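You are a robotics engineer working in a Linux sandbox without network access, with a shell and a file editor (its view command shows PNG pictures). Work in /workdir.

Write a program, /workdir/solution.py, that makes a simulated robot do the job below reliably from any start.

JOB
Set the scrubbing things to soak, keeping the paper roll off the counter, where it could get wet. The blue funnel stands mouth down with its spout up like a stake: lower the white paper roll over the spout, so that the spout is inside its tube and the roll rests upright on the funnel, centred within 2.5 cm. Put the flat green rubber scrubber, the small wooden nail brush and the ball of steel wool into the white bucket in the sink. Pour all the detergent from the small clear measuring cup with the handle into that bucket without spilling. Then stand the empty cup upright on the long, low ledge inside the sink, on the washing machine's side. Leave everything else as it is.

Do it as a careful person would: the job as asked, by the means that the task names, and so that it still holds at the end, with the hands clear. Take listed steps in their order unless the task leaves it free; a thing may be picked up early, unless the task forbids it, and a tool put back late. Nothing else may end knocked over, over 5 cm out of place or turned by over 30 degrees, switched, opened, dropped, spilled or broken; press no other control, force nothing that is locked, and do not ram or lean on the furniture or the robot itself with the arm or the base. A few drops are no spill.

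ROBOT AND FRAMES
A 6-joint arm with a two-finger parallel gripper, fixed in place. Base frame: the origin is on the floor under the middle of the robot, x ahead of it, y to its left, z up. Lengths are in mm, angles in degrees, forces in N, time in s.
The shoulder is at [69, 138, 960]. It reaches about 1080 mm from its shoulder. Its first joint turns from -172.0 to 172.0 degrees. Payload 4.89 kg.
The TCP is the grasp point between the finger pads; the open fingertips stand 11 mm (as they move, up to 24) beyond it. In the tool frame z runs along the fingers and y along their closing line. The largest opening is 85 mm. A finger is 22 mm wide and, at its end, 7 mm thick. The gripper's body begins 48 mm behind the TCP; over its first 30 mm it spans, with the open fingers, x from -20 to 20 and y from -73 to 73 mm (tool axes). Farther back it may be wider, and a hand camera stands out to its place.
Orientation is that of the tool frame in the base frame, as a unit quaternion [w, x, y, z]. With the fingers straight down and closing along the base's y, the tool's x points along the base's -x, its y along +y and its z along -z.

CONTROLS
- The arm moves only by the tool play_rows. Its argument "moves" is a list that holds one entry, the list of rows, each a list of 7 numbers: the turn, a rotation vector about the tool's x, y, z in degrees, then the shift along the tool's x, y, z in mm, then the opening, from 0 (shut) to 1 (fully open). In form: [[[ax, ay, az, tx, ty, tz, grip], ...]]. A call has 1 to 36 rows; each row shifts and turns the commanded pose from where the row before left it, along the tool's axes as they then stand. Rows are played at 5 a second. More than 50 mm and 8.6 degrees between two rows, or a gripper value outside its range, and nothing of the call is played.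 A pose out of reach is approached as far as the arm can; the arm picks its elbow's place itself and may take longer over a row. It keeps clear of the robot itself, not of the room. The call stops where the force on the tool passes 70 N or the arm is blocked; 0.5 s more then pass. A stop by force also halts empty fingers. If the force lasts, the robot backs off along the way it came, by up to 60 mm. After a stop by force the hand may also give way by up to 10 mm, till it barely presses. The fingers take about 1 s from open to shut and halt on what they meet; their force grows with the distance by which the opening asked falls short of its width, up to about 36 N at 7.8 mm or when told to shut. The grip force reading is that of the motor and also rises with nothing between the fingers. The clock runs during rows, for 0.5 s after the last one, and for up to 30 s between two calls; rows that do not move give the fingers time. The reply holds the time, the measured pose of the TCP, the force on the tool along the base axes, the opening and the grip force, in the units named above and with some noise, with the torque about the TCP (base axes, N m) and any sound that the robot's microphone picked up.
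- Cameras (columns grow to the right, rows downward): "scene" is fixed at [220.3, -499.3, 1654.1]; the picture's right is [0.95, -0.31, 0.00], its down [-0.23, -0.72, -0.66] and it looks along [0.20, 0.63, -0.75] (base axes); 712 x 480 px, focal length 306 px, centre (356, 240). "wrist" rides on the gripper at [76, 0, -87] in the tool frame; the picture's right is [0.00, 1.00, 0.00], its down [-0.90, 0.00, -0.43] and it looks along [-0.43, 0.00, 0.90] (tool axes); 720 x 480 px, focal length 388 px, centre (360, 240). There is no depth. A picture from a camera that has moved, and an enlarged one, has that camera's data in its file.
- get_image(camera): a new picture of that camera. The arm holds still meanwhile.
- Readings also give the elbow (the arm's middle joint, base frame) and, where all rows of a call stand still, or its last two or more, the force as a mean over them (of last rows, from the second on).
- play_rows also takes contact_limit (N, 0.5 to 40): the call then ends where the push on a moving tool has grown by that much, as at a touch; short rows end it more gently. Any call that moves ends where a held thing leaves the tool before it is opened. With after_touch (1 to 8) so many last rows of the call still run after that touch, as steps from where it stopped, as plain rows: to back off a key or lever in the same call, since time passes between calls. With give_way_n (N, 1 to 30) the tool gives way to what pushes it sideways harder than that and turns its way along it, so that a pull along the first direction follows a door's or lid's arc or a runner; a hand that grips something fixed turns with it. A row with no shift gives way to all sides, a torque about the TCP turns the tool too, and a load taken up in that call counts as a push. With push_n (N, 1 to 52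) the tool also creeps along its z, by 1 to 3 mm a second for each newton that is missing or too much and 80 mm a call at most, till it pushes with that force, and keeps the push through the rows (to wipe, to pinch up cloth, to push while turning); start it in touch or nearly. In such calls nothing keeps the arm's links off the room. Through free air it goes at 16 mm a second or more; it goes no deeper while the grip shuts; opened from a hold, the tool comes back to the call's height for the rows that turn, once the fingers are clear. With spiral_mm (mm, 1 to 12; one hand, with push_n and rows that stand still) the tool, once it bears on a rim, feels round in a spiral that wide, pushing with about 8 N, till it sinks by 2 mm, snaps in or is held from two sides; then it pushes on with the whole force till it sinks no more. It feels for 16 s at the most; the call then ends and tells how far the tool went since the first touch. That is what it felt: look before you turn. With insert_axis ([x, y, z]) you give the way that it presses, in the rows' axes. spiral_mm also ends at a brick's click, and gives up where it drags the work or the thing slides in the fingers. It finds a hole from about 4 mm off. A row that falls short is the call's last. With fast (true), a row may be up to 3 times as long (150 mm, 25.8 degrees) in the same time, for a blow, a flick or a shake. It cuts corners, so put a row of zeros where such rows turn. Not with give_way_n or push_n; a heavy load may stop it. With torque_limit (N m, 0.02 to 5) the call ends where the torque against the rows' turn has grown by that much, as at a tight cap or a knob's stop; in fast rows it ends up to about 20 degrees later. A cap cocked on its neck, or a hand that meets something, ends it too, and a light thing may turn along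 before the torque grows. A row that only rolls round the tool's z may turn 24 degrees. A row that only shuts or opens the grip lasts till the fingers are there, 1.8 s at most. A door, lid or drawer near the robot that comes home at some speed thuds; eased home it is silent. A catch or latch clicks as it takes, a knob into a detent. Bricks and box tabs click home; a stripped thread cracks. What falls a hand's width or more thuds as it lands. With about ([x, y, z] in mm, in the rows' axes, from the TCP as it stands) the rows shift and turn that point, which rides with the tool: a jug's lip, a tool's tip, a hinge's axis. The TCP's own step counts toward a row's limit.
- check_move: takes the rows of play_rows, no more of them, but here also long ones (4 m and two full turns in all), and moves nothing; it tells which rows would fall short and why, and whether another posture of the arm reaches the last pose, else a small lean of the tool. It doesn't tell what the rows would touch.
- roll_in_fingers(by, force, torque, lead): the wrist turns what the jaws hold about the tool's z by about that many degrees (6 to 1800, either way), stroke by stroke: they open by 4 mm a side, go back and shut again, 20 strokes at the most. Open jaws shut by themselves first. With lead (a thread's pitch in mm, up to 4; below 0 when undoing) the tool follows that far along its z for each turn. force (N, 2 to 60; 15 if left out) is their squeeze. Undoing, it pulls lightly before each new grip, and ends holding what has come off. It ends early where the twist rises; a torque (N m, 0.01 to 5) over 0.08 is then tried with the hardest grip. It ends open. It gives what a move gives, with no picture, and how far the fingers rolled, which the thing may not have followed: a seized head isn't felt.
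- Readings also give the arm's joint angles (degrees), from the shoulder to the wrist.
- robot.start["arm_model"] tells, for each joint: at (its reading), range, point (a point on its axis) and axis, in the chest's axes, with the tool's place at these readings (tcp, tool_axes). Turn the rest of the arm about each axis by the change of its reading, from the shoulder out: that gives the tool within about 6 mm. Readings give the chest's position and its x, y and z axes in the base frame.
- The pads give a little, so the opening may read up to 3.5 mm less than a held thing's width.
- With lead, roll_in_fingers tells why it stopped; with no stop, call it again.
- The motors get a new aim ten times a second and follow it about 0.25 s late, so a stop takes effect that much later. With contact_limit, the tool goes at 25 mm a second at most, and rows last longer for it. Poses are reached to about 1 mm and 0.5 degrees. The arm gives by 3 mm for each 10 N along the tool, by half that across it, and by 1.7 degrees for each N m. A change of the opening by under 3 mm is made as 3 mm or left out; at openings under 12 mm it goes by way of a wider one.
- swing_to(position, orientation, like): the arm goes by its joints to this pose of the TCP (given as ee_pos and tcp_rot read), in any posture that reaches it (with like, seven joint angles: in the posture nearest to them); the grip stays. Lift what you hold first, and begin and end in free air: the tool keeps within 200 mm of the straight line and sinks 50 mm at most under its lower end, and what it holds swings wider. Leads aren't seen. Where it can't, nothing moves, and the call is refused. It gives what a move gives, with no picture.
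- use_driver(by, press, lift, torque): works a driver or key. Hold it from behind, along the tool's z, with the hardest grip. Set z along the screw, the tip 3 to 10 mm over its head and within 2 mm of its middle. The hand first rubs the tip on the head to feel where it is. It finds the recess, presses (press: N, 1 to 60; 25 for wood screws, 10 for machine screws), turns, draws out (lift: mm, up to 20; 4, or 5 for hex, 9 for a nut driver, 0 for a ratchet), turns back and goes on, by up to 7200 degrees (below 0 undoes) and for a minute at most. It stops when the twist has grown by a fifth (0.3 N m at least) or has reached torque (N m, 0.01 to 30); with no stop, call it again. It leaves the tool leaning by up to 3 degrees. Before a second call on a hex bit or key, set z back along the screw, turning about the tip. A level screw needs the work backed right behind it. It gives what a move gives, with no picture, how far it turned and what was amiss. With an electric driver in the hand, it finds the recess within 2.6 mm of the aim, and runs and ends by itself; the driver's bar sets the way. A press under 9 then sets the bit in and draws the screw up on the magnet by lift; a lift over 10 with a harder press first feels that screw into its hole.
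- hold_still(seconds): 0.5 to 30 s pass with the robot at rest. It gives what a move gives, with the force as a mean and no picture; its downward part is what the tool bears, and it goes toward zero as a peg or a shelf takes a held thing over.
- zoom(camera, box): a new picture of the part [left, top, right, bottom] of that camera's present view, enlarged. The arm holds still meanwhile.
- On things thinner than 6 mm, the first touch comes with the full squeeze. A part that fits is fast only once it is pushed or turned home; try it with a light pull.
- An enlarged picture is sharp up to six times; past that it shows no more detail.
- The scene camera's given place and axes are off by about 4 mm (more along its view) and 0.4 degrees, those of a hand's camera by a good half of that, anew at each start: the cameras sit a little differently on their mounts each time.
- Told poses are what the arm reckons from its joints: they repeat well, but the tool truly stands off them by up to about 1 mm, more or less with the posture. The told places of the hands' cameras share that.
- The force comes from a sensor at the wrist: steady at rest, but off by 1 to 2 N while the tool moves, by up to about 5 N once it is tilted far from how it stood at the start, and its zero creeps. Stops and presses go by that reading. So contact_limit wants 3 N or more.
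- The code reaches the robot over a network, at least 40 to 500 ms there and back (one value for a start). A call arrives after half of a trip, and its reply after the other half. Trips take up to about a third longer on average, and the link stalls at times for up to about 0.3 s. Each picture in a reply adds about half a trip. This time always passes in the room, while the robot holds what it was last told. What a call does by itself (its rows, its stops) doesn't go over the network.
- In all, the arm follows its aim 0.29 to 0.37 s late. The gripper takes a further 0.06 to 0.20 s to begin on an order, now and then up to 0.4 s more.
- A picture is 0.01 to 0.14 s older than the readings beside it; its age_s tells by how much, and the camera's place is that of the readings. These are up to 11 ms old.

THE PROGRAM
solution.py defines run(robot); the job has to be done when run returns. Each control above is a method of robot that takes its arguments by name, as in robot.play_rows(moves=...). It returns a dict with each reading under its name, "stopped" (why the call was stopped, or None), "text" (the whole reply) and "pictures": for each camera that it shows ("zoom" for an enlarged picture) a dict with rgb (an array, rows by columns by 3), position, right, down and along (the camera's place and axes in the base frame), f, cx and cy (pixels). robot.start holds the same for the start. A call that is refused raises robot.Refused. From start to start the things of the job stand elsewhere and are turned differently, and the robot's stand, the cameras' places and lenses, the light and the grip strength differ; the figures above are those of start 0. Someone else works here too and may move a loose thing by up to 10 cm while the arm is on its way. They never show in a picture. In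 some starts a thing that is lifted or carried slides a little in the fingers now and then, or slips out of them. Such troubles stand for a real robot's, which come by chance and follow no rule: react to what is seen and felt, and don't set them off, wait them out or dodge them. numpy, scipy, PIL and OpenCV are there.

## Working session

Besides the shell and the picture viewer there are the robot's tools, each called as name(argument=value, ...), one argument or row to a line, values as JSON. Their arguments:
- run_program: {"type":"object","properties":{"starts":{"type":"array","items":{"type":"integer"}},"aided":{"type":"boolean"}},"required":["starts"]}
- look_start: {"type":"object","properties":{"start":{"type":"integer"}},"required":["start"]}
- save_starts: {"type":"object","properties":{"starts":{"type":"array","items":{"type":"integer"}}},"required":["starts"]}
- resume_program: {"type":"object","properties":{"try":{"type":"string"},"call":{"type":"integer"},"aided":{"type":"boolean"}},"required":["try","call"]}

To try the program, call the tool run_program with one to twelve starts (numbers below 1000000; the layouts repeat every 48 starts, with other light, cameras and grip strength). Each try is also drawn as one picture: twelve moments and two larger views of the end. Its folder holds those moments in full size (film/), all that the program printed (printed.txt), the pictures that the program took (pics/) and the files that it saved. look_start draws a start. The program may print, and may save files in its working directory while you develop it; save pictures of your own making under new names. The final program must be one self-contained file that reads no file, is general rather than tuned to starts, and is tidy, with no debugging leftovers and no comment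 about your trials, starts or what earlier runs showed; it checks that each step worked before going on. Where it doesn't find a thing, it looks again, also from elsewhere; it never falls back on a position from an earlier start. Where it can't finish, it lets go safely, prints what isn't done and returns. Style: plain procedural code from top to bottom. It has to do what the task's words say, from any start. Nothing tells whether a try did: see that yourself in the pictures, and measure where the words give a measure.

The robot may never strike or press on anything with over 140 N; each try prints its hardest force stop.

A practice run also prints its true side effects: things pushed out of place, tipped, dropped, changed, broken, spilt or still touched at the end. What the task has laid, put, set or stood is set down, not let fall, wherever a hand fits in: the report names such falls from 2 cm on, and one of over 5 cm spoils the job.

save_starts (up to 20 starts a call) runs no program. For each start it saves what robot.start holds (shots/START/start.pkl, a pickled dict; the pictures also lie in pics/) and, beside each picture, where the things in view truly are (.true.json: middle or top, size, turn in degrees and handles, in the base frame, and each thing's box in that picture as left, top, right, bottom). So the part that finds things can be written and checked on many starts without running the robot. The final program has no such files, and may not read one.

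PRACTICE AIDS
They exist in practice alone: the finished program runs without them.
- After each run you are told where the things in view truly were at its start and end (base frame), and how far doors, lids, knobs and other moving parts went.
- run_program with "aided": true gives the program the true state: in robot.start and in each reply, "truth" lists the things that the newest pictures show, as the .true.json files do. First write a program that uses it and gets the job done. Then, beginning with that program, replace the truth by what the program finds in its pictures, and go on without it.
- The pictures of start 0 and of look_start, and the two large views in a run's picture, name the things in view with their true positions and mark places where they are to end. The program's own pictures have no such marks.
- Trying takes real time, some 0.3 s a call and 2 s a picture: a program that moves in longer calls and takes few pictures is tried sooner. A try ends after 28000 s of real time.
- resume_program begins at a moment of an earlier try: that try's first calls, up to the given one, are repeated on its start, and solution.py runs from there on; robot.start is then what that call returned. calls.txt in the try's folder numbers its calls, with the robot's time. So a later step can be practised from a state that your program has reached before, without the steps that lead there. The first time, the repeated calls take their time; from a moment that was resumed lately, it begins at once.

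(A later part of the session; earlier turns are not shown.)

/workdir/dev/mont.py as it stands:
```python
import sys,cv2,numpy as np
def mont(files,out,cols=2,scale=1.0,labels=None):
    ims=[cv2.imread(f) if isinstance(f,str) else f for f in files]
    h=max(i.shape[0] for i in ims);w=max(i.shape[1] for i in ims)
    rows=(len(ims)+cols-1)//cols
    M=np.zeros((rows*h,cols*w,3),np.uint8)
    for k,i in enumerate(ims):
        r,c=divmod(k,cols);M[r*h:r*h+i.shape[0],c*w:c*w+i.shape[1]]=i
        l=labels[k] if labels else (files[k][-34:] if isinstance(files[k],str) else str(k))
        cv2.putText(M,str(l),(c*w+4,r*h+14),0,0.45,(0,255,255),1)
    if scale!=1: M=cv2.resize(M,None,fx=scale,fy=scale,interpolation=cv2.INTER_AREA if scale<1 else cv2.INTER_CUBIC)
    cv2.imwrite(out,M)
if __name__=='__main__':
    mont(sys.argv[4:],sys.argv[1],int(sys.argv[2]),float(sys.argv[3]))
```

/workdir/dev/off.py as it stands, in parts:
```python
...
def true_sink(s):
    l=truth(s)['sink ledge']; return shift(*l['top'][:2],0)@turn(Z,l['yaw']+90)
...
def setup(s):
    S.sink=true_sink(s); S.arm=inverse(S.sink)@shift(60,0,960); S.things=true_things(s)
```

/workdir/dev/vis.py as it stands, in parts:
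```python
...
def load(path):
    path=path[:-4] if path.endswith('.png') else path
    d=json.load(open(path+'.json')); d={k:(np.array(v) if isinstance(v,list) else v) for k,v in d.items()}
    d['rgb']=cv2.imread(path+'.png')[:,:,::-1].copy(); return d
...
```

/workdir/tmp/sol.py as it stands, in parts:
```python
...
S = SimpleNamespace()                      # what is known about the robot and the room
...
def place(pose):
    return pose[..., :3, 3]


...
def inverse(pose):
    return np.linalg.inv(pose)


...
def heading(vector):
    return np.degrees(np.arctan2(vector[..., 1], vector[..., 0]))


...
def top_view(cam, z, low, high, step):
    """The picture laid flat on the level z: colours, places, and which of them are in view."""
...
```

```bash
cd /workdir && cat src/70_handle.py dev/x_aided.py dev/off.py dev/t8.py
```

```text
# ---------------------------------------------------------------- taking and setting down

def body_balls(name):
    """Small balls on the surface of a thing, in its own frame."""
    rings = [np.c_[outline(half_x - 2, half_y - 2, radius - 2, z, 12)[0], np.full(12, 2.0)]
             for half_x, half_y, radius, bottom, top in SLABS[name]
             for z in np.linspace(bottom + 2, top - 2, int((top - bottom) / 50) + 2)]
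    return np.vstack(rings)


def load_for(name, grip):
    """The balls of a thing in the frame of a tool that holds it at `grip`."""
    balls = body_balls(name)
    return np.c_[moved(inverse(grip), balls[:, :3]), balls[:, 3]]


def ways_in(poses, directions, length, count=5):
    """Straight ways (N, count, 4, 4) that come to the poses from `length` along `directions`."""
    return shift(np.asarray(directions)[..., None, :] * np.linspace(length, 0, count)[:, None]) @ poses[:, None]


def rate(ways, opening, load=None, without=(), bias=0.0, least=0.0, keep=200):
    """The cost of each way; infinite where it is blocked, or where it is not among the best."""
    bias, cost = bias + np.zeros(len(ways)), np.full(len(ways), np.inf)
    usable = np.flatnonzero(unbroken(ways))
    gap, crowded = crowding(ways[usable, -1], opening, load, without)
    usable = usable[gap >= least][np.argsort((crowded + bias[usable])[gap >= least])[:keep]]
    gap, crowded = crowding(ways[usable], opening, load, without)
    cost[usable] = np.where(gap.min(1) >= least, crowded.max(1) + bias[usable], np.inf)
    return cost


def cheapest(cost, count):
    return [i for i in np.argsort(cost)[:count] if np.isfinite(cost[i])]


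def go_to_best(ways, cost, pace=BRISK):
    """Travel to the beginning of the best way that can be got to, and return its index."""
    for i in cheapest(cost, 12):
        paths = route(S.pose, ways[i, 0], max(S.width, S.opening), S.load)
        if paths is not None:
            follow(paths, pace)
            return i
    raise Trouble("no clear way")


def back_off(length, pace=CAREFUL):
    """Leave a tight place upward or backward, whichever has more room."""
    directions = np.array([Z, Z - S.pose[:3, 2], -S.pose[:3, 2], 2 * Z - S.pose[:3, 2] + X * -0.8])
    for share in (1, 0.6, 0.3):
        ways = ways_in(np.array([S.pose] * len(directions)), directions / norm(directions)[:, None], share * length, 9)
        cost = crowding(ways[:, :-1], max(S.width, S.opening), S.load)[1].sum(1) + 0.3 * np.arange(len(ways))
        if np.isfinite(cost.min()):
            return glide(ways[cost.argmin(), 0], pace)


def lowest_tip(poses, opening):
    """The lowest corner of the fingertips."""
    corners = np.stack(grid((-11, 11), np.outer((-1, 1), (opening / 2, opening / 2 + 7)).ravel(), [tip_reach(opening)]), 1)
    points = moved(poses, corners)
    return points[np.arange(len(poses)), points[..., 2].argmin(1)]


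def roll_grips():
    """Pinches of the roll's wall with one finger in the tube, in the roll's frame."""
    lean, side = grid((0, 12, -12, 24, -24, 35, -35, 45, -45, 55, -55), (1, -1))
    turns, slant, depth = hand(90, lean), np.radians(abs(lean)) + 1e-6, 28 - 0.27 * abs(lean)
    behind, ahead = depth * np.tan(slant), np.minimum(22 * np.cos(slant), depth / np.tan(slant))
    inner = np.sqrt(TUBE_RADIUS ** 2 - (behind + ahead) ** 2 / 4)
    corner = lowest_tip(turns, 39.0)
    middle = corner[:, 0] + np.sign(corner[:, 0] - moved(turns, [[0, 0, tip_reach(39.0)]])[:, 0, 0]) * (behind - ahead) / 2
    grips = shift(-middle, side * (ROLL_RADIUS + inner) / 2, ROLL_HEIGHT - depth - corner[:, 2]) @ turns
    return SimpleNamespace(grips=grips, opening=ROLL_RADIUS + inner - 11, bias=(lean / 22) ** 2,
                           spins=np.arange(0, 360, 15), widths=(22, 46))


def flat_grips(name):
    """Grips across a low thing with the fingertips just above what it lies on."""
    half_x, half_y = SLABS[name][0][:2]
    ends = (0, -0.4 * half_x, 0.4 * half_x) if name == "brush" else (0,)
    lean, sway, along, across, play = grid(np.arange(-48, 49, 12), (0, -15, 15, -28, 28) if name == "brush" else (0,), ends,
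                                           (0, -4, 4, -8, 8), (12, 24))
    opening, turns = np.minimum(2 * half_y + play, OPEN), hand(90, lean, sway)
    pads = moved(turns, [[0, 0, tip_reach(2 * half_y) - 10]])[:, 0]
    low = np.minimum(lowest_tip(turns, SQUEEZED[name])[:, 2], lowest_tip(turns, min(2 * half_y + 24, OPEN))[:, 2])
    grips = shift(along - pads[:, 0], across - pads[:, 1], 2.5 - low) @ turns
    bias = (lean / 30) ** 2 + (sway / 12) ** 2 + abs(along) / 12 + abs(across) / 6
    return SimpleNamespace(grips=grips, opening=opening, bias=bias, spins=np.arange(0, 360, 15 if name == "wool" else 180),
                           widths=(0.6 * SQUEEZED[name], 2 * half_y + 10))


def cup_grips():
    """Grips across the upper part of the cup, over its width or its length."""
    lean, depth, yaw = grid(np.arange(-70, 71, 10), (20, 34), (90, 0))
    turns = hand(yaw, lean)
    pads = moved(turns, [[0, 0, 8]])[:, 0]
    grips = shift(-pads + np.c_[0 * depth, 0 * depth, CUP_HEIGHT - depth]) @ turns
    bias = ((abs(lean) - 40) / 30) ** 2 + 0.5 * (depth < 30) + 3 * (yaw == 0)
    return SimpleNamespace(grips=grips, opening=np.where(yaw == 0, OPEN, 60.0), bias=bias, spins=np.array([0, 180]), widths=(30, 76))


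def plan_grasp(name, choice, later=None):
    """Ways onto a thing, their costs, and the grip and opening of each. `later` gives the cost
    of what is to be done with a grip."""
    poses = (S.things[name] @ turn(Z, choice.spins) @ choice.grips[:, None]).reshape(-1, 4, 4)
    index = np.repeat(np.arange(len(choice.grips)), len(choice.spins))
    ways, cost = ways_in(poses, -poses[:, :3, 2], 70), np.full(len(poses), np.inf)
    for opening in np.unique(choice.opening.round()):
        part = choice.opening.round()[index] == opening
        cost[part] = rate(ways[part], opening, None, ("roll",) * (name == "roll"), choice.bias[index][part], -0.5)
    if later is not None:
        first, total = cost.reshape(len(choice.grips), -1).min(1), np.full(len(choice.grips), np.inf)
        for i in cheapest(first, 40):
            if first[i] < np.min(first + total):
                total[i] = later(choice.grips[i])
        cost += total[index]
    return ways, cost, choice.grips[index], choice.opening[index]


def take(name, choice, later=None):
    """Look at a thing from close by until it is where the hand is aiming, grip it and lift it."""
    for _ in range(4):
        ways, cost, grips, openings = plan_grasp(name, choice, later)
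        set_opening(OPEN)
        i = go_to_best(ways_in(ways[:, 0], -ways[:, 0, :3, 2], 0, 1), cost)
        aimed = S.things[name]
        find(name)
        change = S.things[name] @ inverse(aimed)
        if norm(place(S.things[name]) - place(aimed)) < 5 and abs(heading(change[:3, 0])) < 6:
            break
    else:
        raise Trouble("the %s keeps moving" % name)
    set_opening(openings[i])
    glide(change @ ways[i, 1], GENTLE)
    if feel(change @ ways[i, -1]) and norm(place(S.pose) - place(change @ ways[i, -1])) > 5:
        raise Trouble("the fingers met something on their way to the %s" % name)
    S.held, S.grip, S.load = name, grips[i], load_for(name, grips[i])
    del S.things[name]
    if not choice.widths[0] < set_opening(0) < choice.widths[1]:
        raise Trouble("the %s is not between the fingers" % name)
    back_off(60, GENTLE)


def let_go(play):
    """Open the fingers by `play`, note where the thing is, and leave it."""
    S.things[S.held], S.held, S.load = S.pose @ inverse(S.grip), None, None
    set_opening(S.width + play)


def set_down(way, beyond):
    """Go down a way and on until the held thing touches. Returns how far above the way's end it did."""
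    direction = (place(way[-1]) - place(way[0])) / norm(place(way[-1]) - place(way[0]))
    glide(shift(-40 * direction) @ way[-1])
    if not feel(shift(beyond * direction) @ way[-1], step=2.0):
        raise Trouble("the %s found nothing to rest on" % S.held)
    return S.pose[2, 3] - way[-1, 2, 3]


# ---------------------------------------------------------------- the steps of the job

def funnel_ways(grip):
    """Ways that lower the roll over the spout, and their costs."""
    poses = shift(*place(S.things["funnel"])[:2], SEAT) @ turn(Z, np.arange(0, 360, 10)) @ grip
    ways = ways_in(poses, Z, COUNTER + FUNNEL_HEIGHT + 22 - SEAT)
    return ways, rate(ways, 60.0, None, ("funnel", "roll"), least=2)


def stand_roll():
    if S.held != "roll":
        find("funnel")
        find("roll")
        take("roll", roll_grips(), lambda grip: funnel_ways(grip)[1].min())
    ways, cost = funnel_ways(S.grip)
    way = ways[go_to_best(ways, cost, CAREFUL)]
    if not feel(shift(-15 * Z) @ way[-1], step=3.0):
        raise Trouble("the roll found nothing to rest on")
    print("roll seated at", place(S.pose @ inverse(S.grip)), S.force)
    let_go(22)
    glide(S.pose @ shift(0, 0, -60), GENTLE)


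def bucket_ways():
    """Ways that bring the held thing to the floor of the bucket, and their costs."""
    u, v, yaw, lean, sway = grid((-70, -35, 0, 35, 70), (-35, 0, 35), np.arange(0, 360, 30), (-24, -12, 0, 12, 24), (-12, 0, 12))
    turns = hand(yaw, lean, sway)
    load, tips = moved(turns, S.load[:, :3]), lowest_tip(turns, S.width)
    spots = moved(S.things["bucket"], np.c_[u, v, 0 * u])
    height = BUCKET_FLOOR + 4 - np.minimum(load[..., 2].min(1) - 2, tips[:, 2])
    poses = shift(np.c_[spots[:, :2] - load.mean(1)[:, :2], height]) @ turns
    directions = Z - poses[:, :3, 2]
    ways = ways_in(poses, directions / norm(directions)[:, None], 350, 8)
    bias = (tilt(turns @ inverse(S.grip)) / 20) ** 2 + (S.held != "wool") * (3 - norm(np.c_[u, v]) / 26)
    for name in S.soaking:
        bias += 12 * np.maximum(1 - norm(spots[:, :2] - place(S.things[name])[:2]) / 90, 0)
    return ways, rate(ways, 2 * SLABS[S.held][0][1] + 9, S.load, S.soaking, bias, least=2)


def soak(name):
    if S.held != name:
        find("bucket")
        find(name)
        take(name, flat_grips(name))
    ways, cost = bucket_ways()
    way = ways[go_to_best(ways, cost)]
    print(name, "touched", set_down(way, 30), cost.min(), S.force)
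    let_go(2 * SLABS[name][0][1] + 9 - S.width)
    glide(way[0])
    S.soaking.append(name)


def pouring_ways(grip):
    """Ways that tip the cup about the closing line over the bucket, and their costs."""
    yaw, side, height, v = grid(np.arange(0, 360, 15), (1, -1), (910, 950, 990, 1030, 1070), (-25, 0, 25))
    axis = grip[:3, 1].round()
    forward = np.cross(axis, Z)
    lips = side[:, None] * forward * (abs(forward[:2]) @ CUP_MOUTH) + CUP_HEIGHT * Z
    spots = moved(S.things["bucket"], np.c_[0 * v, v, height])
    ways = (shift(spots) @ turn(Z, yaw))[:, None] @ turn(axis, side[:, None] * np.linspace(0, POUR_ANGLE, 7)) @ (shift(-lips) @ grip)[:, None]
    away = (grip[:3, 2] @ forward) * side > -0.05              # the stream must not run toward the hand
    return ways[away], rate(ways[away], 50.0, load_for("cup", grip), ("cup",), ((height - 910) / 60 + abs(v) / 50)[away], 5, 60)


def ledge_ways(grip):
    """Ways that lower the cup upright onto the ledge, and their costs."""
    x, y, yaw = grid((0, -40, 40), (2, 8, 14), np.arange(0, 360, 15))
    ways = ways_in(shift(x, y, LEDGE + 4) @ turn(Z, yaw) @ grip, Z, 130, 6)
    overhang = np.maximum(y + np.hypot(*(CUP_FOOT * np.c_[np.sin(np.radians(yaw)), np.cos(np.radians(yaw))]).T) - 33, 0)
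    return ways, rate(ways, 60.0 if abs(grip[1, 1]) > 0.7 else OPEN, load_for("cup", grip), ("cup",), overhang / 3 + abs(x) / 60 + y / 14, 2, 60)


def pour():
    if S.held != "cup":
        find("bucket")
        find("cup")
        take("cup", cup_grips(), lambda grip: pouring_ways(grip)[1].min() + ledge_ways(grip)[1].min())
    ways, cost = pouring_ways(S.grip)
    way = ways[go_to_best(ways, cost, CAREFUL)]
    path = np.concatenate([leg(a, b)[:-1] for a, b in zip(way, way[1:])] + [way[-1:]])
    follow([path], (8.0, 2.5))
    pause(3)
    follow([path[::-1]], GENTLE)


def stand_cup():
    ways, cost = ledge_ways(S.grip)
    way = ways[go_to_best(ways, cost, CAREFUL)]
    print("cup touched", set_down(way, 30), cost.min(), S.force)
    let_go(12)
    back_off(130, GENTLE)


NAMES={'kitchen roll':'roll','funnel':'funnel','silicone scrubber':'scrubber','bucket':'bucket','nail brush':'brush','steel scourer':'wool','measuring cup':'cup'}
def learn(reply,only=None):
    for t in reply['truth']['things'] if isinstance(reply['truth'],dict) else reply['truth']:
        n=NAMES.get(t['name'])
        if n and only in (None,n) and n!=S.held:
            P=inverse(S.sink)@shift(*t['centre'][:2],0 if n=='bucket' else t['foot_top_z'][0])@turn(Z,t['yaw'])
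            if n=='funnel': P=P@shift(-10,0,0)
            if n=='scrubber': P=P@turn(Z,90)@shift(-7,-8,0)@turn(Z,156)
            if n in S.things and norm(place(P)-place(S.things[n]))>3: print('   moved:',n,place(S.things[n]),place(P))
            S.things[n]=P
LAST={}
def watch(label):
    seen={}
    for c in ('wrist','scene'):
        for t in S.robot.get_image(camera=c)['truth']: seen[t['name']]=t
    for k,t in seen.items():
        n=NAMES.get(k)
        if not n: continue
        c=moved(inverse(S.sink),[t['centre']])[0]
        if n==S.held:
            d=c-moved(S.pose@inverse(S.grip),[[0,0,SLABS[n][-1][4]/2]])[0]
            print('   [%s] held %s off %s tilt %s (model %.0f) w %.1f'%(label,n,d,t['tilt'],tilt(S.pose@inverse(S.grip)),S.width)); LAST.pop(n,None)
        else:
            if n in LAST and norm(c-LAST[n])>3: print('   [%s] MOVED'%label,n,LAST[n],c,t['tilt'],'tcp',place(S.pose))
            LAST[n]=c
def find(name):
    watch('find '+name)
    learn(S.robot.get_image(camera='wrist'),name); learn(S.robot.get_image(camera='scene'),name)
def run(robot):
    np.set_printoptions(suppress=True,precision=1)
    get_bearings(robot); S.held=None; S.soaking=[]
    T=robot.start['truth']; T=T['things'] if isinstance(T,dict) else T
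    l=[t for t in T if t['name']=='sink ledge'][0]
    move_sink(inverse(S.sink)@shift(*l['top'][:2],0)@turn(Z,l['yaw']+90),list(S.cameras.values()))
    S.things={}; learn(robot.start)
    so=set_opening
    bo,gb=back_off,go_to_best
    def bo2(*a):
        bo(*a)
        if S.held: watch('lifted')
    def gb2(*a):
        i=gb(*a)
        if S.held: watch('arrived')
        return i
    globals().update(back_off=bo2,go_to_best=gb2)
    def logged(o):
        w=so(o)
        if o==0: print('  shut',w)
        return w
    globals()['set_opening']=logged
    for step in (stand_roll,lambda:soak('scrubber'),lambda:soak('brush'),lambda:soak('wool'),pour,stand_cup):
        try: step()
        except Trouble as e:
            print('TROUBLE',e,S.width,S.force,place(S.pose)); watch('trouble'); print({k:v for k,v in LAST.items()}); return
    travel(shift(0,250,1200)@hand(90)); snap('scene')
import sys,glob,types,json,pickle,os,time
sys.path.insert(0,'/workdir/dev')
import numpy as np, cv2
from mont import mont
np.set_printoptions(suppress=True,precision=1,linewidth=160)
def source(): return ''.join(open(f).read() for f in sorted(glob.glob('/workdir/src/[0-9]*.py')))
open('/workdir/tmp/sol.py','w').write(source()); sys.path.insert(0,'/workdir/tmp')
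from sol import *
import sol
NAMES={'kitchen roll':'roll','funnel':'funnel','silicone scrubber':'scrubber','bucket':'bucket','nail brush':'brush','steel scourer':'wool','measuring cup':'cup'}
def truth(s):
    d={}
    for c in ('scene','wrist'):
        for t in json.load(open(f'/workdir/shots/{s}/pics/000_{c}.true.json'))['things']: d[t['name']]=t
    return d
def start(s): return pickle.load(open(f'/workdir/shots/{s}/start.pkl','rb'))
def true_sink(s):
    l=truth(s)['sink ledge']; return shift(*l['top'][:2],0)@turn(Z,l['yaw']+90)
def true_things(s):
    K=true_sink(s);out={}
    for n,t in truth(s).items():
        if n in NAMES:
            P=inverse(K)@shift(*t['centre'][:2],0 if n=='bucket' else t['foot_top_z'][0])@turn(Z,t['yaw'])
            if n=='funnel': P=P@shift(-10,0,0)
            if n=='silicone scrubber': P=shift(278,494,928)@turn(Z,156)
            out[NAMES[n]]=P
    return out
def setup(s):
    S.sink=true_sink(s); S.arm=inverse(S.sink)@shift(60,0,960); S.things=true_things(s)
from off import *
S.pose=None
for s in map(int,sys.argv[1:]) if len(sys.argv)>1 else range(36):
    setup(s); S.soaking=[]; t=time.time(); out=[str(s)]
    def show(name,choice,later=None):
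        ways,cost,grips,op=plan_grasp(name,choice,later); i=cost.argmin()
        if not np.isfinite(cost[i]): out.append(name+' NONE!!!'); return None
        g=crowding(ways[i],op[i],None,('roll',)*(name=='roll'))[0].min()
        out.append('%s c%.1f g%.0f t%.0f'%(name,cost[i],g,180-tilt(ways[i,-1]))); return grips[i]
    g=show('roll',roll_grips(),lambda grip: funnel_ways(grip)[1].min())
    S.things['roll']=shift(*place(S.things['funnel'])[:2],SEAT)
    for n,w in (('scrubber',66),('brush',36),('wool',72)):
        g=show(n,flat_grips(n))
        del S.things[n]
        if g is None: continue
        S.held=n;S.grip=g;S.load=load_for(n,g);S.width=w
        ways,cost=bucket_ways(); i=cost.argmin(); out.append('(b%.1f)'%cost[i]); S.things[n]=ways[i,-1]@inverse(g); S.soaking.append(n); out[-1]+=str(moved(inverse(S.things['bucket']),[place(S.things[n])])[0,:2].round())
    g=show('cup',cup_grips(),lambda grip: pouring_ways(grip)[1].min() + ledge_ways(grip)[1].min())
    if g is not None: out.append('ax%d p%.1f l%.1f'%(abs(g[1,1])>0.7,pouring_ways(g)[1].min(),ledge_ways(g)[1].min()))
    print(' | '.join(out),'%.0fs'%(time.time()-t),flush=True)
```

```bash
cd /workdir; cat dev/mont.py; cut -c1-220 dev/x_survey.py | head -60; ls runs/020_start3 runs/020_start3/pics | head -80; cat shots/3/pics/000_scene.true.json | head -c 2500
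```

```text
import sys,cv2,numpy as np
def mont(files,out,cols=2,scale=1.0,labels=None):
    ims=[cv2.imread(f) if isinstance(f,str) else f for f in files]
    h=max(i.shape[0] for i in ims);w=max(i.shape[1] for i in ims)
    rows=(len(ims)+cols-1)//cols
    M=np.zeros((rows*h,cols*w,3),np.uint8)
    for k,i in enumerate(ims):
        r,c=divmod(k,cols);M[r*h:r*h+i.shape[0],c*w:c*w+i.shape[1]]=i
        l=labels[k] if labels else (files[k][-34:] if isinstance(files[k],str) else str(k))
        cv2.putText(M,str(l),(c*w+4,r*h+14),0,0.45,(0,255,255),1)
    if scale!=1: M=cv2.resize(M,None,fx=scale,fy=scale,interpolation=cv2.INTER_AREA if scale<1 else cv2.INTER_CUBIC)
    cv2.imwrite(out,M)
if __name__=='__main__':
    mont(sys.argv[4:],sys.argv[1],int(sys.argv[2]),float(sys.argv[3]))
def run(robot):
    import pickle
    out={}
    get_bearings(robot); refine_sink(S.cameras['wrist'])
    def keep(name,cam): out[name]=dict(pose=S.sink@cam.pose,f=cam.f,centre=cam.centre,rgb=cam.rgb.clip(0,255).astype(np.uint8),tcp=S.sink@S.pose,sink=S.sink)
    cam=look_at(patch((-240,-215),(370,-20),930),[(x,y,z) for z in(1450,1400) for x,y in((0,-60),(-80,-40),(-150,0))]); calibrate(cam); a=refine_sink(cam); keep('A',cam)
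    cam=look_at(patch((-240,450),(370,685),930),[(x,y,z) for z in(1380,1320) for x,y in((40,520),(-40,480),(-120,440))]); calibrate(cam); b=refine_sink(cam); keep('B',cam)
    K=inverse(S.sink); T={t['name']:t for t in TRUTH[tuple(robot.start['ee_pos'])]}
    for n in ('nail brush','steel scourer','measuring cup','silicone scrubber'):
        c=moved(K,[T[n]['centre']])[0]
        try:
            cam=look_at(patch(c[:2]-70,c[:2]+70,950),[c*[1,1,0]+[0,dy,z] for dy in(0,-30,-70) for z in(1200,1260)],True); keep(n,cam)
        except Trouble as e: print(n,e)
    cam=look_at(patch((-140,100),(220,500),880),[(x,290,z) for z in(1300,1350) for x in(30,-60)]); refine_sink(cam); keep('C',cam)
    for n,z0,zs in (('kitchen roll',1144,(1400,1440)),('funnel',914,(1300,1380,1430))):
        c=moved(K,[T[n]['centre']])[0]
        try:
            cam=look_at(patch(c[:2]-85,c[:2]+85,z0),[c*[1,1,0]+[dx,dy,z] for dx,dy in((0,0),(-40,50),(-80,110)) for z in zs],True); keep(n,cam)
        except Trouble as e: print(n,e)
    pickle.dump(out,open('views.pkl','wb'))
TRUTH={(371.7, 113.7, 1310.9): [{'name': 'kitchen roll', 'centre': [451.0, -331.0, 1029.0]}, {'name': 'funnel', 'centre': [608.0, -354.0, 976.0]}, {'name': 'silicone scrubber', 'centre': [885.0, 294.0, 935.0]}, {'name': 
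runs/020_start3:
calls.txt
film
film.png
pics
printed.txt
solution.py

runs/020_start3/pics:
000_scene.json
000_scene.png
000_wrist.json
000_wrist.png
001_wrist.json
001_wrist.png
002_scene.json
002_scene.png
003_wrist.json
003_wrist.png
004_scene.json
004_scene.png
005_wrist.json
005_wrist.png
006_scene.json
006_scene.png
007_wrist.json
007_wrist.png
008_scene.json
008_scene.png
012_wrist.json
012_wrist.png
013_scene.json
013_scene.png
014_wrist.json
014_wrist.png
015_scene.json
015_scene.png
022_wrist.json
022_wrist.png
023_scene.json
023_scene.png
026_wrist.json
026_wrist.png
027_scene.json
027_scene.png
032_wrist.json
032_wrist.png
033_scene.json
033_scene.png
034_wrist.json
034_wrist.png
035_scene.json
035_scene.png
036_wrist.json
036_wrist.png
037_scene.json
037_scene.png
038_wrist.json
038_wrist.png
039_scene.json
039_scene.png
043_wrist.json
043_wrist.png
044_scene.json
044_scene.png
045_wrist.json
045_wrist.png
046_scene.json
046_scene.png
054_wrist.json
054_wrist.png
055_scene.json
055_scene.png
058_wrist.json
058_wrist.png
059_scene.json
059_scene.png
066_wrist.json
066_wrist.png
067_scene.json
{"time_s": 0.0, "things": [{"name": "kitchen roll", "centre": [492.0, -327.0, 1029.0], "size": [112.0, 112.0, 230.0], "yaw": -126.0, "tilt": 0, "foot_top_z": [914.0, 1144.0], "box": [250, 258, 317, 345]}, {"name": "funnel", "centre": [741.0, -293.0, 976.0], "size": [135.0, 115.0, 125.0], "yaw": -11.0, "tilt": 0, "foot_top_z": [914.0, 1039.0], "box": [333, 237, 374, 280]}, {"name": "silicone scrubber", "centre": [884.0, 344.0, 935.0], "size": [79.0, 95.0, 14.0], "yaw": -90.0, "tilt": 0, "foot_top_z": [928.0, 942.0], "box": [263, 145, 286, 158]}, {"name": "bucket", "centre": [653.0, 129.0, 751.0], "size": [379.0, 256.0, 258.0], "yaw": -84.0, "tilt": 0, "foot_top_z": [622.0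, 880.0], "box": [212, 183, 307, 269]}, {"name": "nail brush", "centre": [406.0, 471.0, 931.0], "size": [95.0, 36.0, 34.0], "yaw": -126.0, "tilt": 0, "foot_top_z": [914.0, 948.0], "box": [139, 178, 157, 199]}, {"name": "steel scourer", "centre": [557.0, 463.0, 931.0], "size": [74.0, 74.0, 35.0], "yaw": 6.0, "tilt": 0, "foot_top_z": [914.0, 949.0], "box": [181, 165, 199, 178]}, {"name": "measuring cup", "centre": [845.0, 472.0, 957.0], "size": [73.0, 45.0, 86.0], "yaw": 130.0, "tilt": 0, "foot_top_z": [914.0, 1000.0], "box": [239, 125, 260, 149]}, {"name": "sink ledge", "top": [600.0, -158.0, 828.0], "size": [54.0, 220.0], "yaw": -90.0}, {"name": "bucket handle", "centre": [667.0, -6.0, 886.0], "handles": [[671.0, -45.0, 891.0]], "moves": "turns", "axis": [-0.99, -0.1, 0.0], "pivot": [653.0, 127.0, 867.0], "now": -0.0, "shut_open": [0.0, 164.0], "box": [225, 193, 313, 257]}, {"name": "hand soap pump", "centre": [774.0, -165.0, 976.0], "handles": [[776.0, -168.0, 985.0]], "moves": "slides", "axis": [0.0, 0.0, -1.0], "now": -0.0, "shut_open": [0.0, 9.0], "box": [328, 218, 339, 227]}]}
```

View /workdir/start0/pics/000_scene.png

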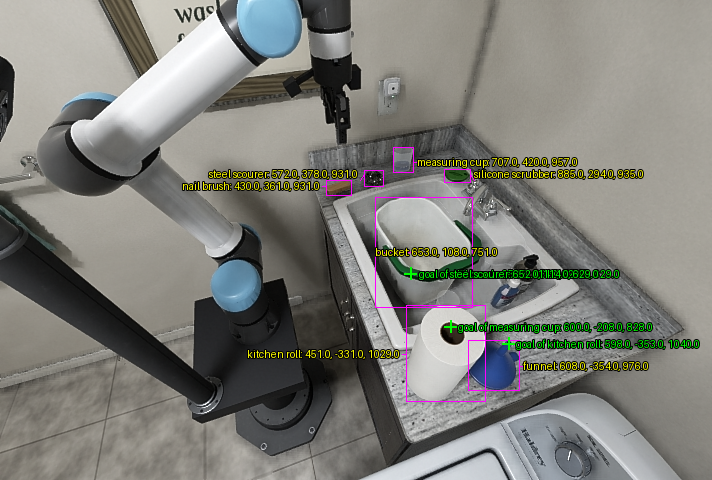

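```bash
cd /workdir/dev && cat > views.py <<'EOF'
from off import *
RUNS={9:'009',22:'009',3:'010',4:'010',11:'010',15:'010',17:'010',20:'010',31:'010',32:'010',33:'010',34:'010'}
def views(s): return pickle.load(open(f'/workdir/runs/{RUNS[s]}_start{s}/views.pkl','rb'))
def cam_of(v):
    rgb=v['rgb'].astype(np.float32)
    return SimpleNamespace(pose=inverse(S.sink)@v['pose'],on_wrist=True,f=v['f'],centre=v['centre'],rgb=rgb,light=np.log(rgb.mean(2)+15))
def bgr(a): return np.ascontiguousarray(a.clip(0,255).astype(np.uint8)[...,::-1])
EOF
python3 -c "
from views import *
ims=[];lab=[]
for s in (3,11,20,31):
    v=views(s)
    for k in 'ABC': ims.append(bgr(v[k]['rgb'])); lab.append(f'{s} {k}')
mont(ims,'../tmp/m.png',3,0.75,lab)
for s in RUNS:
    v=views(s); K=true_sink(s)
    print(s,[ (place(inverse(K)@v[k]['sink'])[:2].round(1),round(heading((inverse(K)@v[k]['sink'])[:3,0]),2)) for k in 'ABC'])
"
```

```text
9 [(array([-0.3, -1.3]), np.float64(0.1)), (array([0.1, 0.6]), np.float64(-0.11)), (array([-1. , -3.3]), np.float64(-0.37))]
22 [(array([ 2.4, -4.9]), np.float64(0.05)), (array([-0.7,  4.1]), np.float64(-0.1)), (array([-0.2,  3.1]), np.float64(-0.1))]
3 [(array([ 0.6, -2.3]), np.float64(0.11)), (array([0.5, 2. ]), np.float64(-0.0)), (array([0.2, 0.7]), np.float64(-0.13))]
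4 [(array([ 0.3, -1.8]), np.float64(0.1)), (array([0.6, 1.9]), np.float64(0.09)), (array([ 2.4, -0.1]), np.float64(0.19))]
11 [(array([ 1.3, -3.7]), np.float64(-0.03)), (array([0.6, 1.3]), np.float64(-0.14)), (array([ 0.7, -0.7]), np.float64(-0.09))]
15 [(array([ 1.4, -3.3]), np.float64(-0.07)), (array([-0.1,  1.6]), np.float64(-0.06)), (array([ 1.7, -0.2]), np.float64(0.2))]
17 [(array([ 0.1, -4.7]), np.float64(0.16)), (array([ 1.9, -1.2]), np.float64(0.18)), (array([ 4.4, -1.2]), np.float64(0.18))]
20 [(array([ 1.6, -3.5]), np.float64(0.13)), (array([1. , 0.1]), np.float64(0.07)), (array([ 2.7, -0.5]), np.float64(0.13))]
31 [(array([ 0.7, -3. ]), np.float64(-0.03)), (array([-0.3,  1.4]), np.float64(-0.09)), (array([-0.7, -0.9]), np.float64(-0.2))]
32 [(array([ 2.2, -1.7]), np.float64(0.0)), (array([-1.2,  2.1]), np.float64(-0.07)), (array([-1.1,  0.7]), np.float64(-0.13))]
33 [(array([ 0.2, -2.2]), np.float64(0.26)), (array([2.1, 3.6]), np.float64(0.11)), (array([2.9, 2. ]), np.float64(0.03))]
34 [(array([ 0.8, -1.7]), np.float64(0.05)), (array([-0.2,  2.1]), np.float64(0.05)), (array([1.3, 0.5]), np.float64(-0.08))]
```

View /workdir/tmp/m.png

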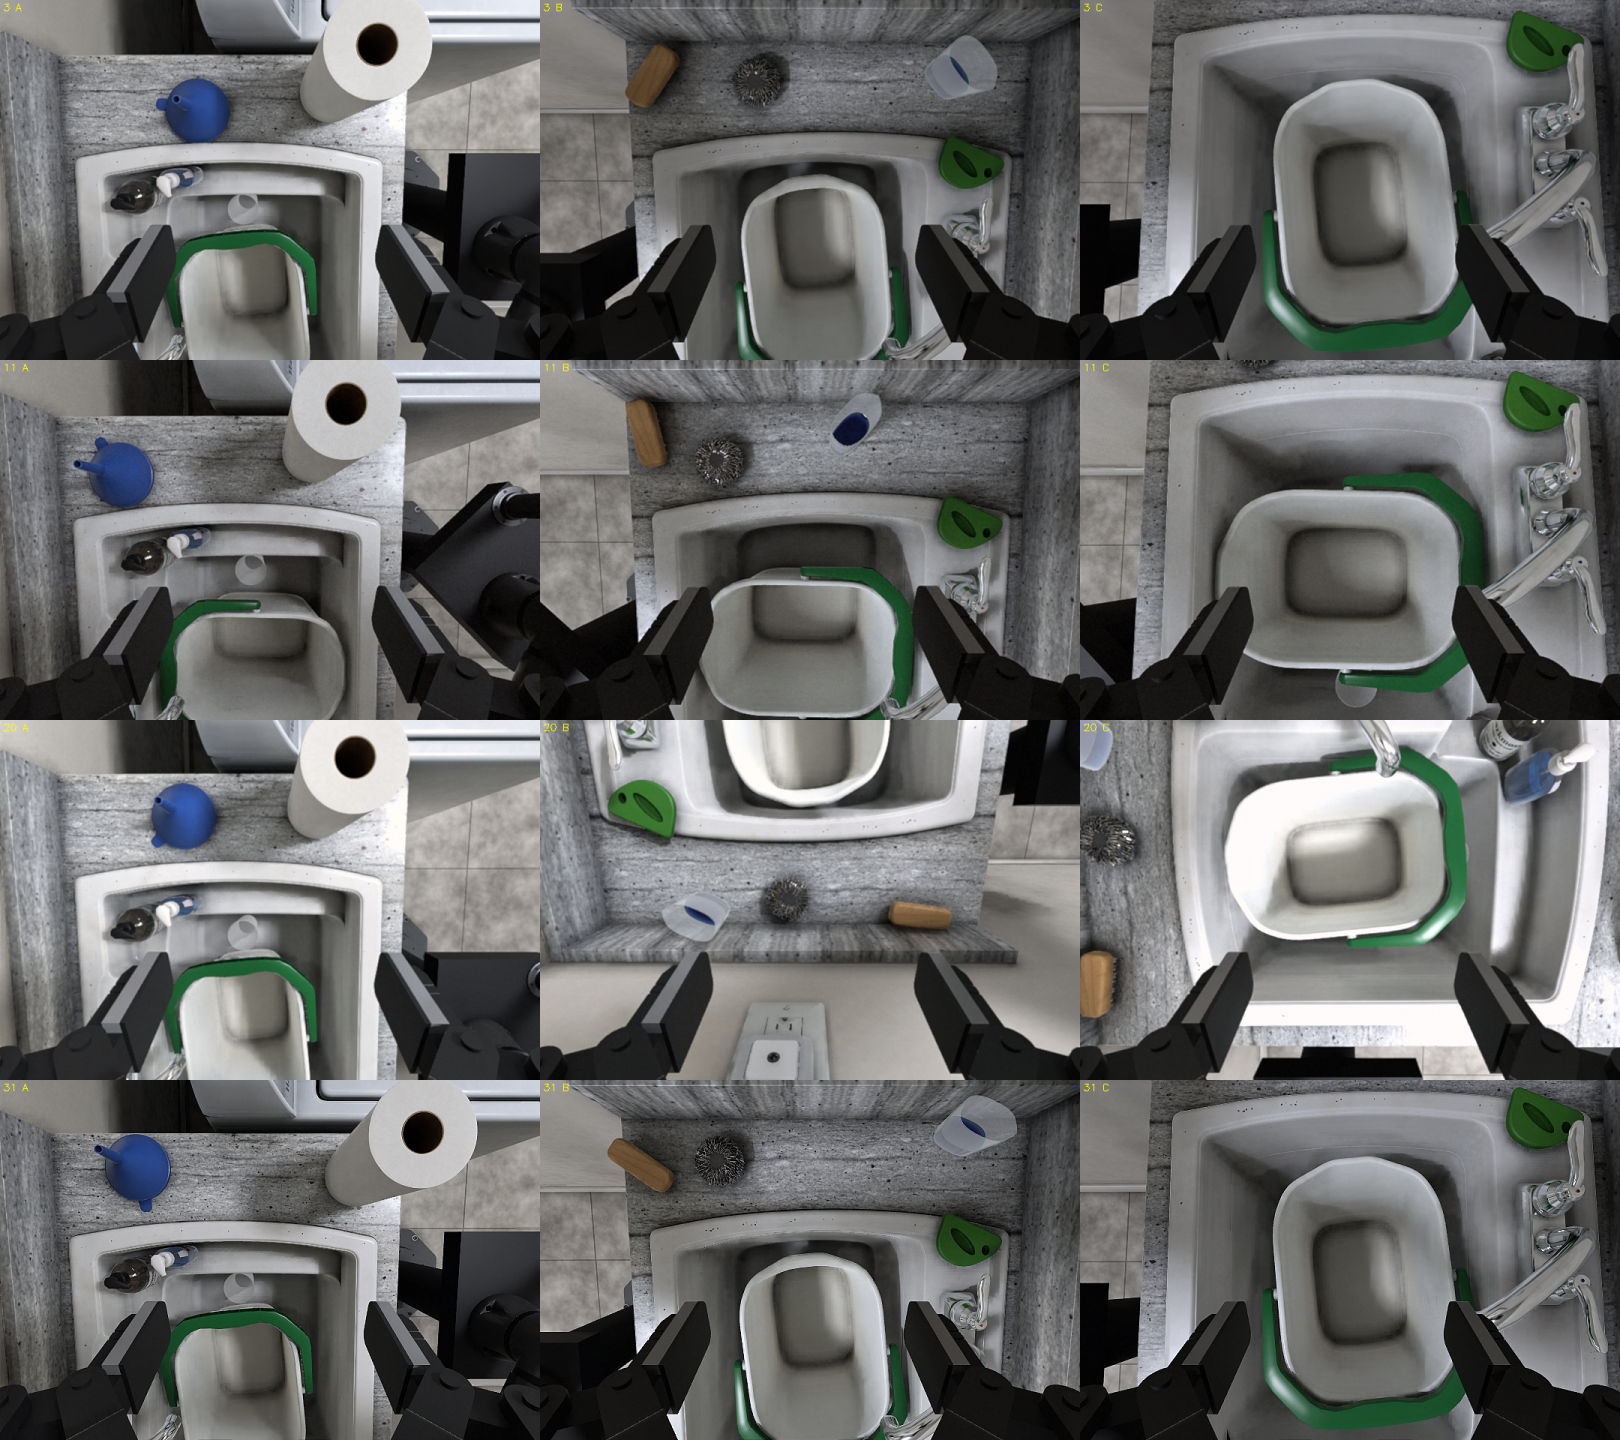

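```bash
cd /workdir/dev && python3 -c "
from views import *
ims=[];lab=[]
for s in RUNS:
    v=views(s)
    for k in ['measuring cup']: 
        if k in v: ims.append(bgr(v[k]['rgb'])); lab.append(f'{s} {k}')
mont(ims,'../tmp/m.png',4,0.55,lab)
"; cat ../runs/020_start3/calls.txt | cut -c1-70 | head -150 | awk 'NR%1==0' | head -20; cat ../runs/020_start3/pics/012_wrist.json
```

```text
1 1.1 s get_image
2 1.5 s get_image
3 1.9 s get_image
4 2.4 s get_image
5 2.8 s get_image
6 3.2 s get_image
7 3.6 s get_image
8 4.0 s get_image
9 5.5 s play_rows
10 10.2 s play_rows
11 10.5 s get_image
12 10.9 s get_image
13 11.3 s get_image
14 11.8 s get_image
15 13.5 s play_rows
16 15.4 s play_rows
17 19.1 s play_rows
18 20.8 s play_rows
19 23.6 s play_rows
20 23.8 s get_image
{"position": [584.9, -260.9, 1282.0], "right": [0.8111, -0.5849, -0.0043], "down": [-0.4638, -0.6477, 0.6045], "along": [-0.3564, -0.4883, -0.7965], "f": 387.5, "cx": 360.0, "cy": 240.0, "age_s": 0.032}
```

View /workdir/tmp/m.png

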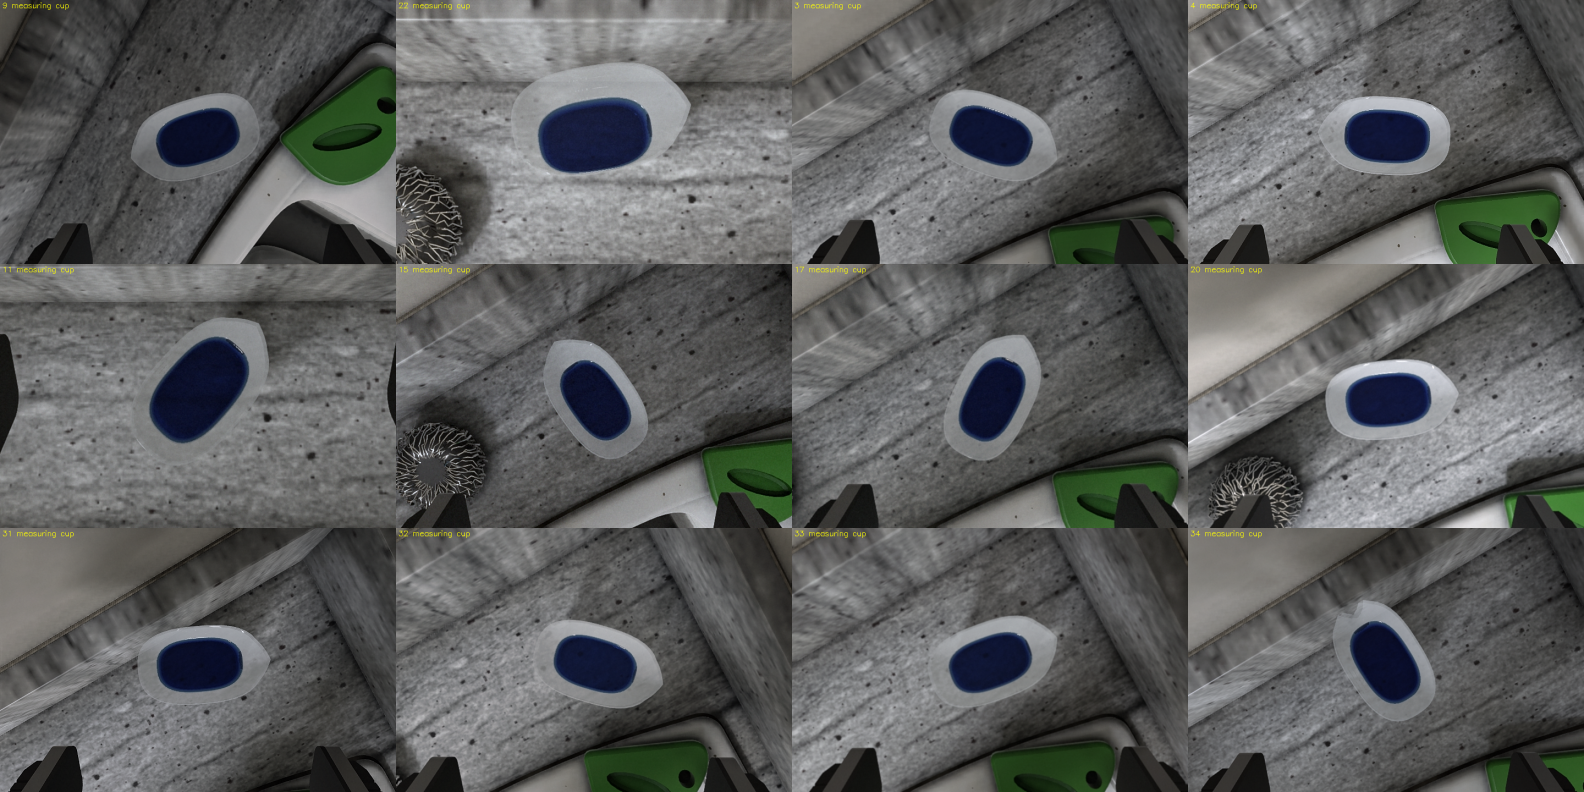

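```bash
cd /workdir/dev && for s in 3 6; do ls ../runs/020_start$s/pics/*_wrist.png | wc -l; done; python3 -c "
from views import *
fs=sorted(glob.glob('../runs/020_start3/pics/*_wrist.png'))
mont(fs[5:],'../tmp/m.png',6,0.38)
"
```

```text
44
42
```

View /workdir/tmp/m.png

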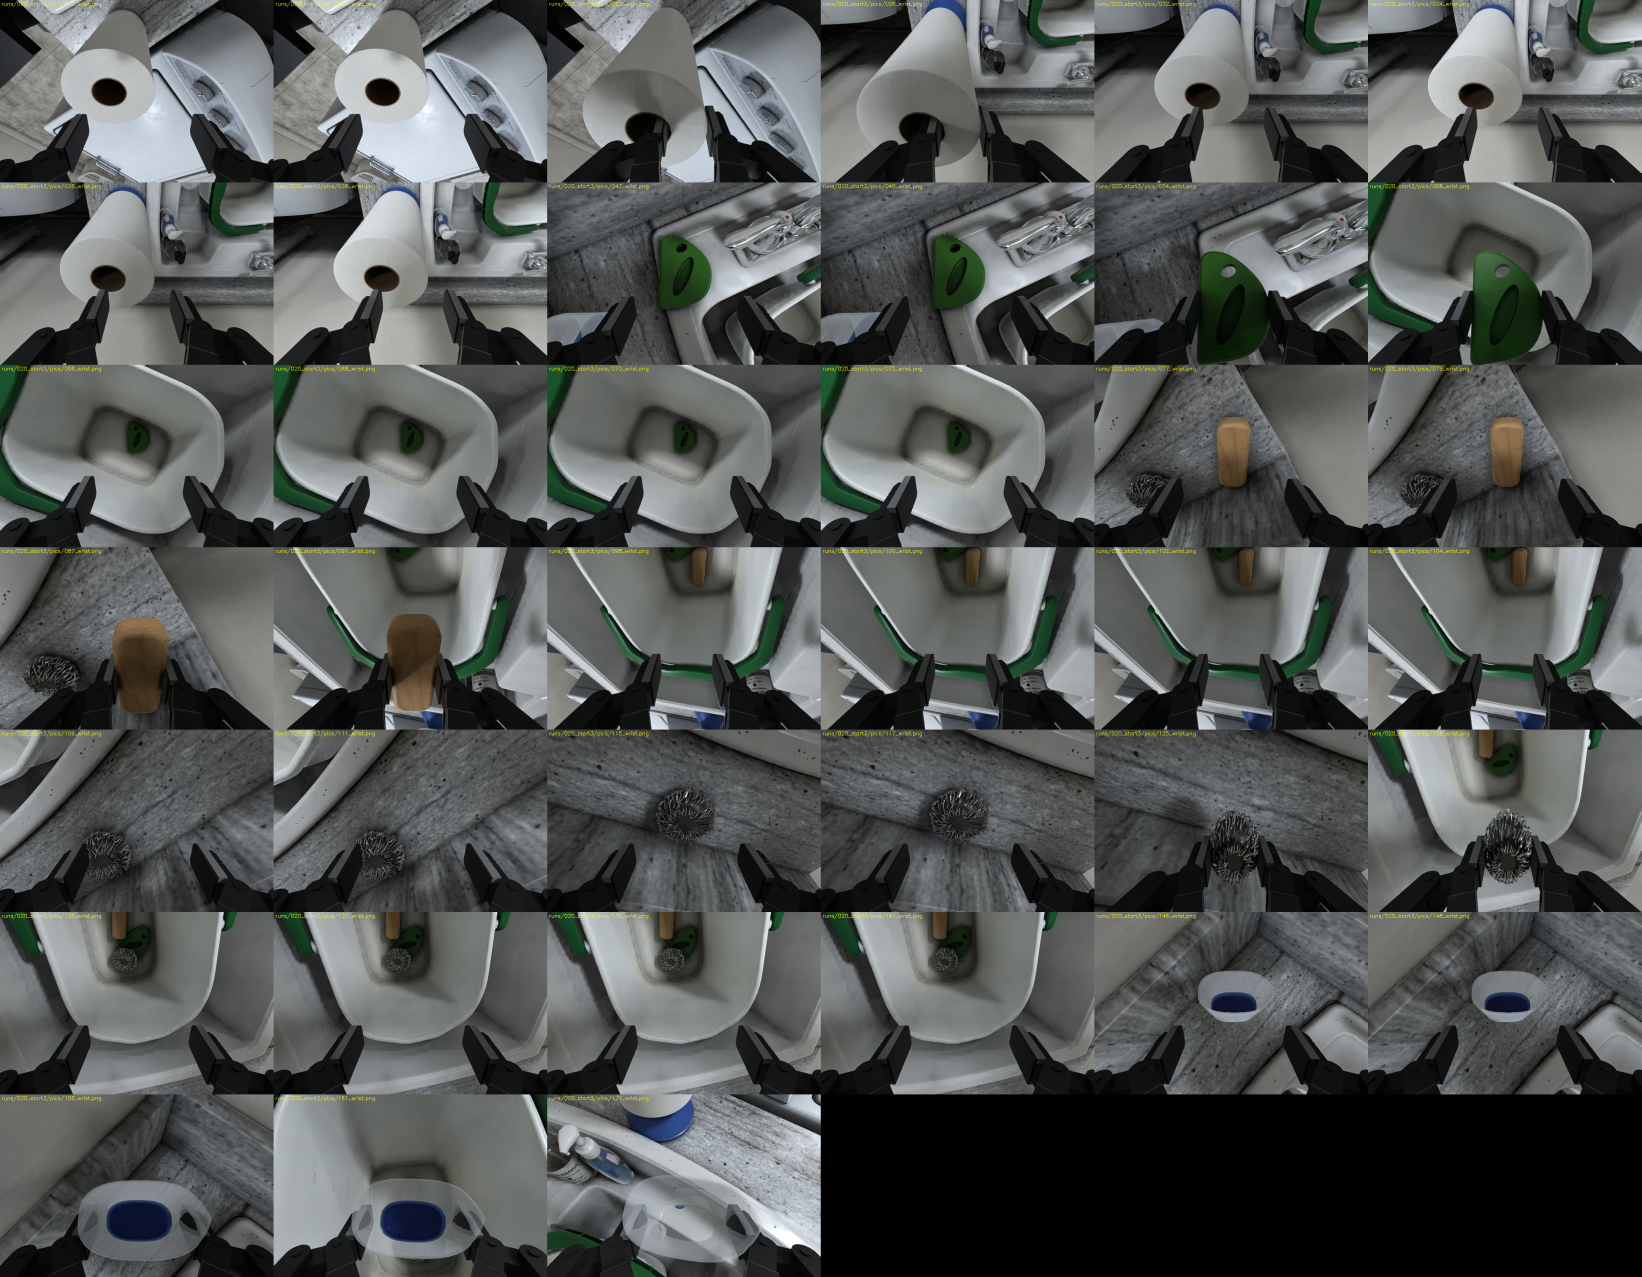

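```bash
cd /workdir/dev && cat > t10.py <<'EOF'
from views import *
ims=[];lab=[]
for s in (3,11,20,31,9,22):
    v=views(s); setup(s); cam=cam_of(v['B'])
    flat,pts,seen=top_view(cam,935,(-260,440),(390,700),1.0)
    r,g,b=np.log(flat+8).transpose(2,0,1)
    im=lambda a,lo,hi: cv2.cvtColor((((a-lo)/(hi-lo)).clip(0,1)*255).astype(np.uint8).T[::-1].copy(),cv2.COLOR_GRAY2BGR)
    L=np.log(flat.mean(2)+15)
    tex=gaussian_filter(abs(gaussian_filter(L,0.7)-gaussian_filter(L,2.0)),4)
    ims+= [bgr(flat.transpose(1,0,2)[::-1]), im(b-(r+g)/2,-0.05,0.35), im(tex,0,0.15)]; lab+=[s,'blue','tex']
mont(ims,'../tmp/m.png',3,0.85,lab)
EOF
python3 t10.py
```

```text
(no output)
```

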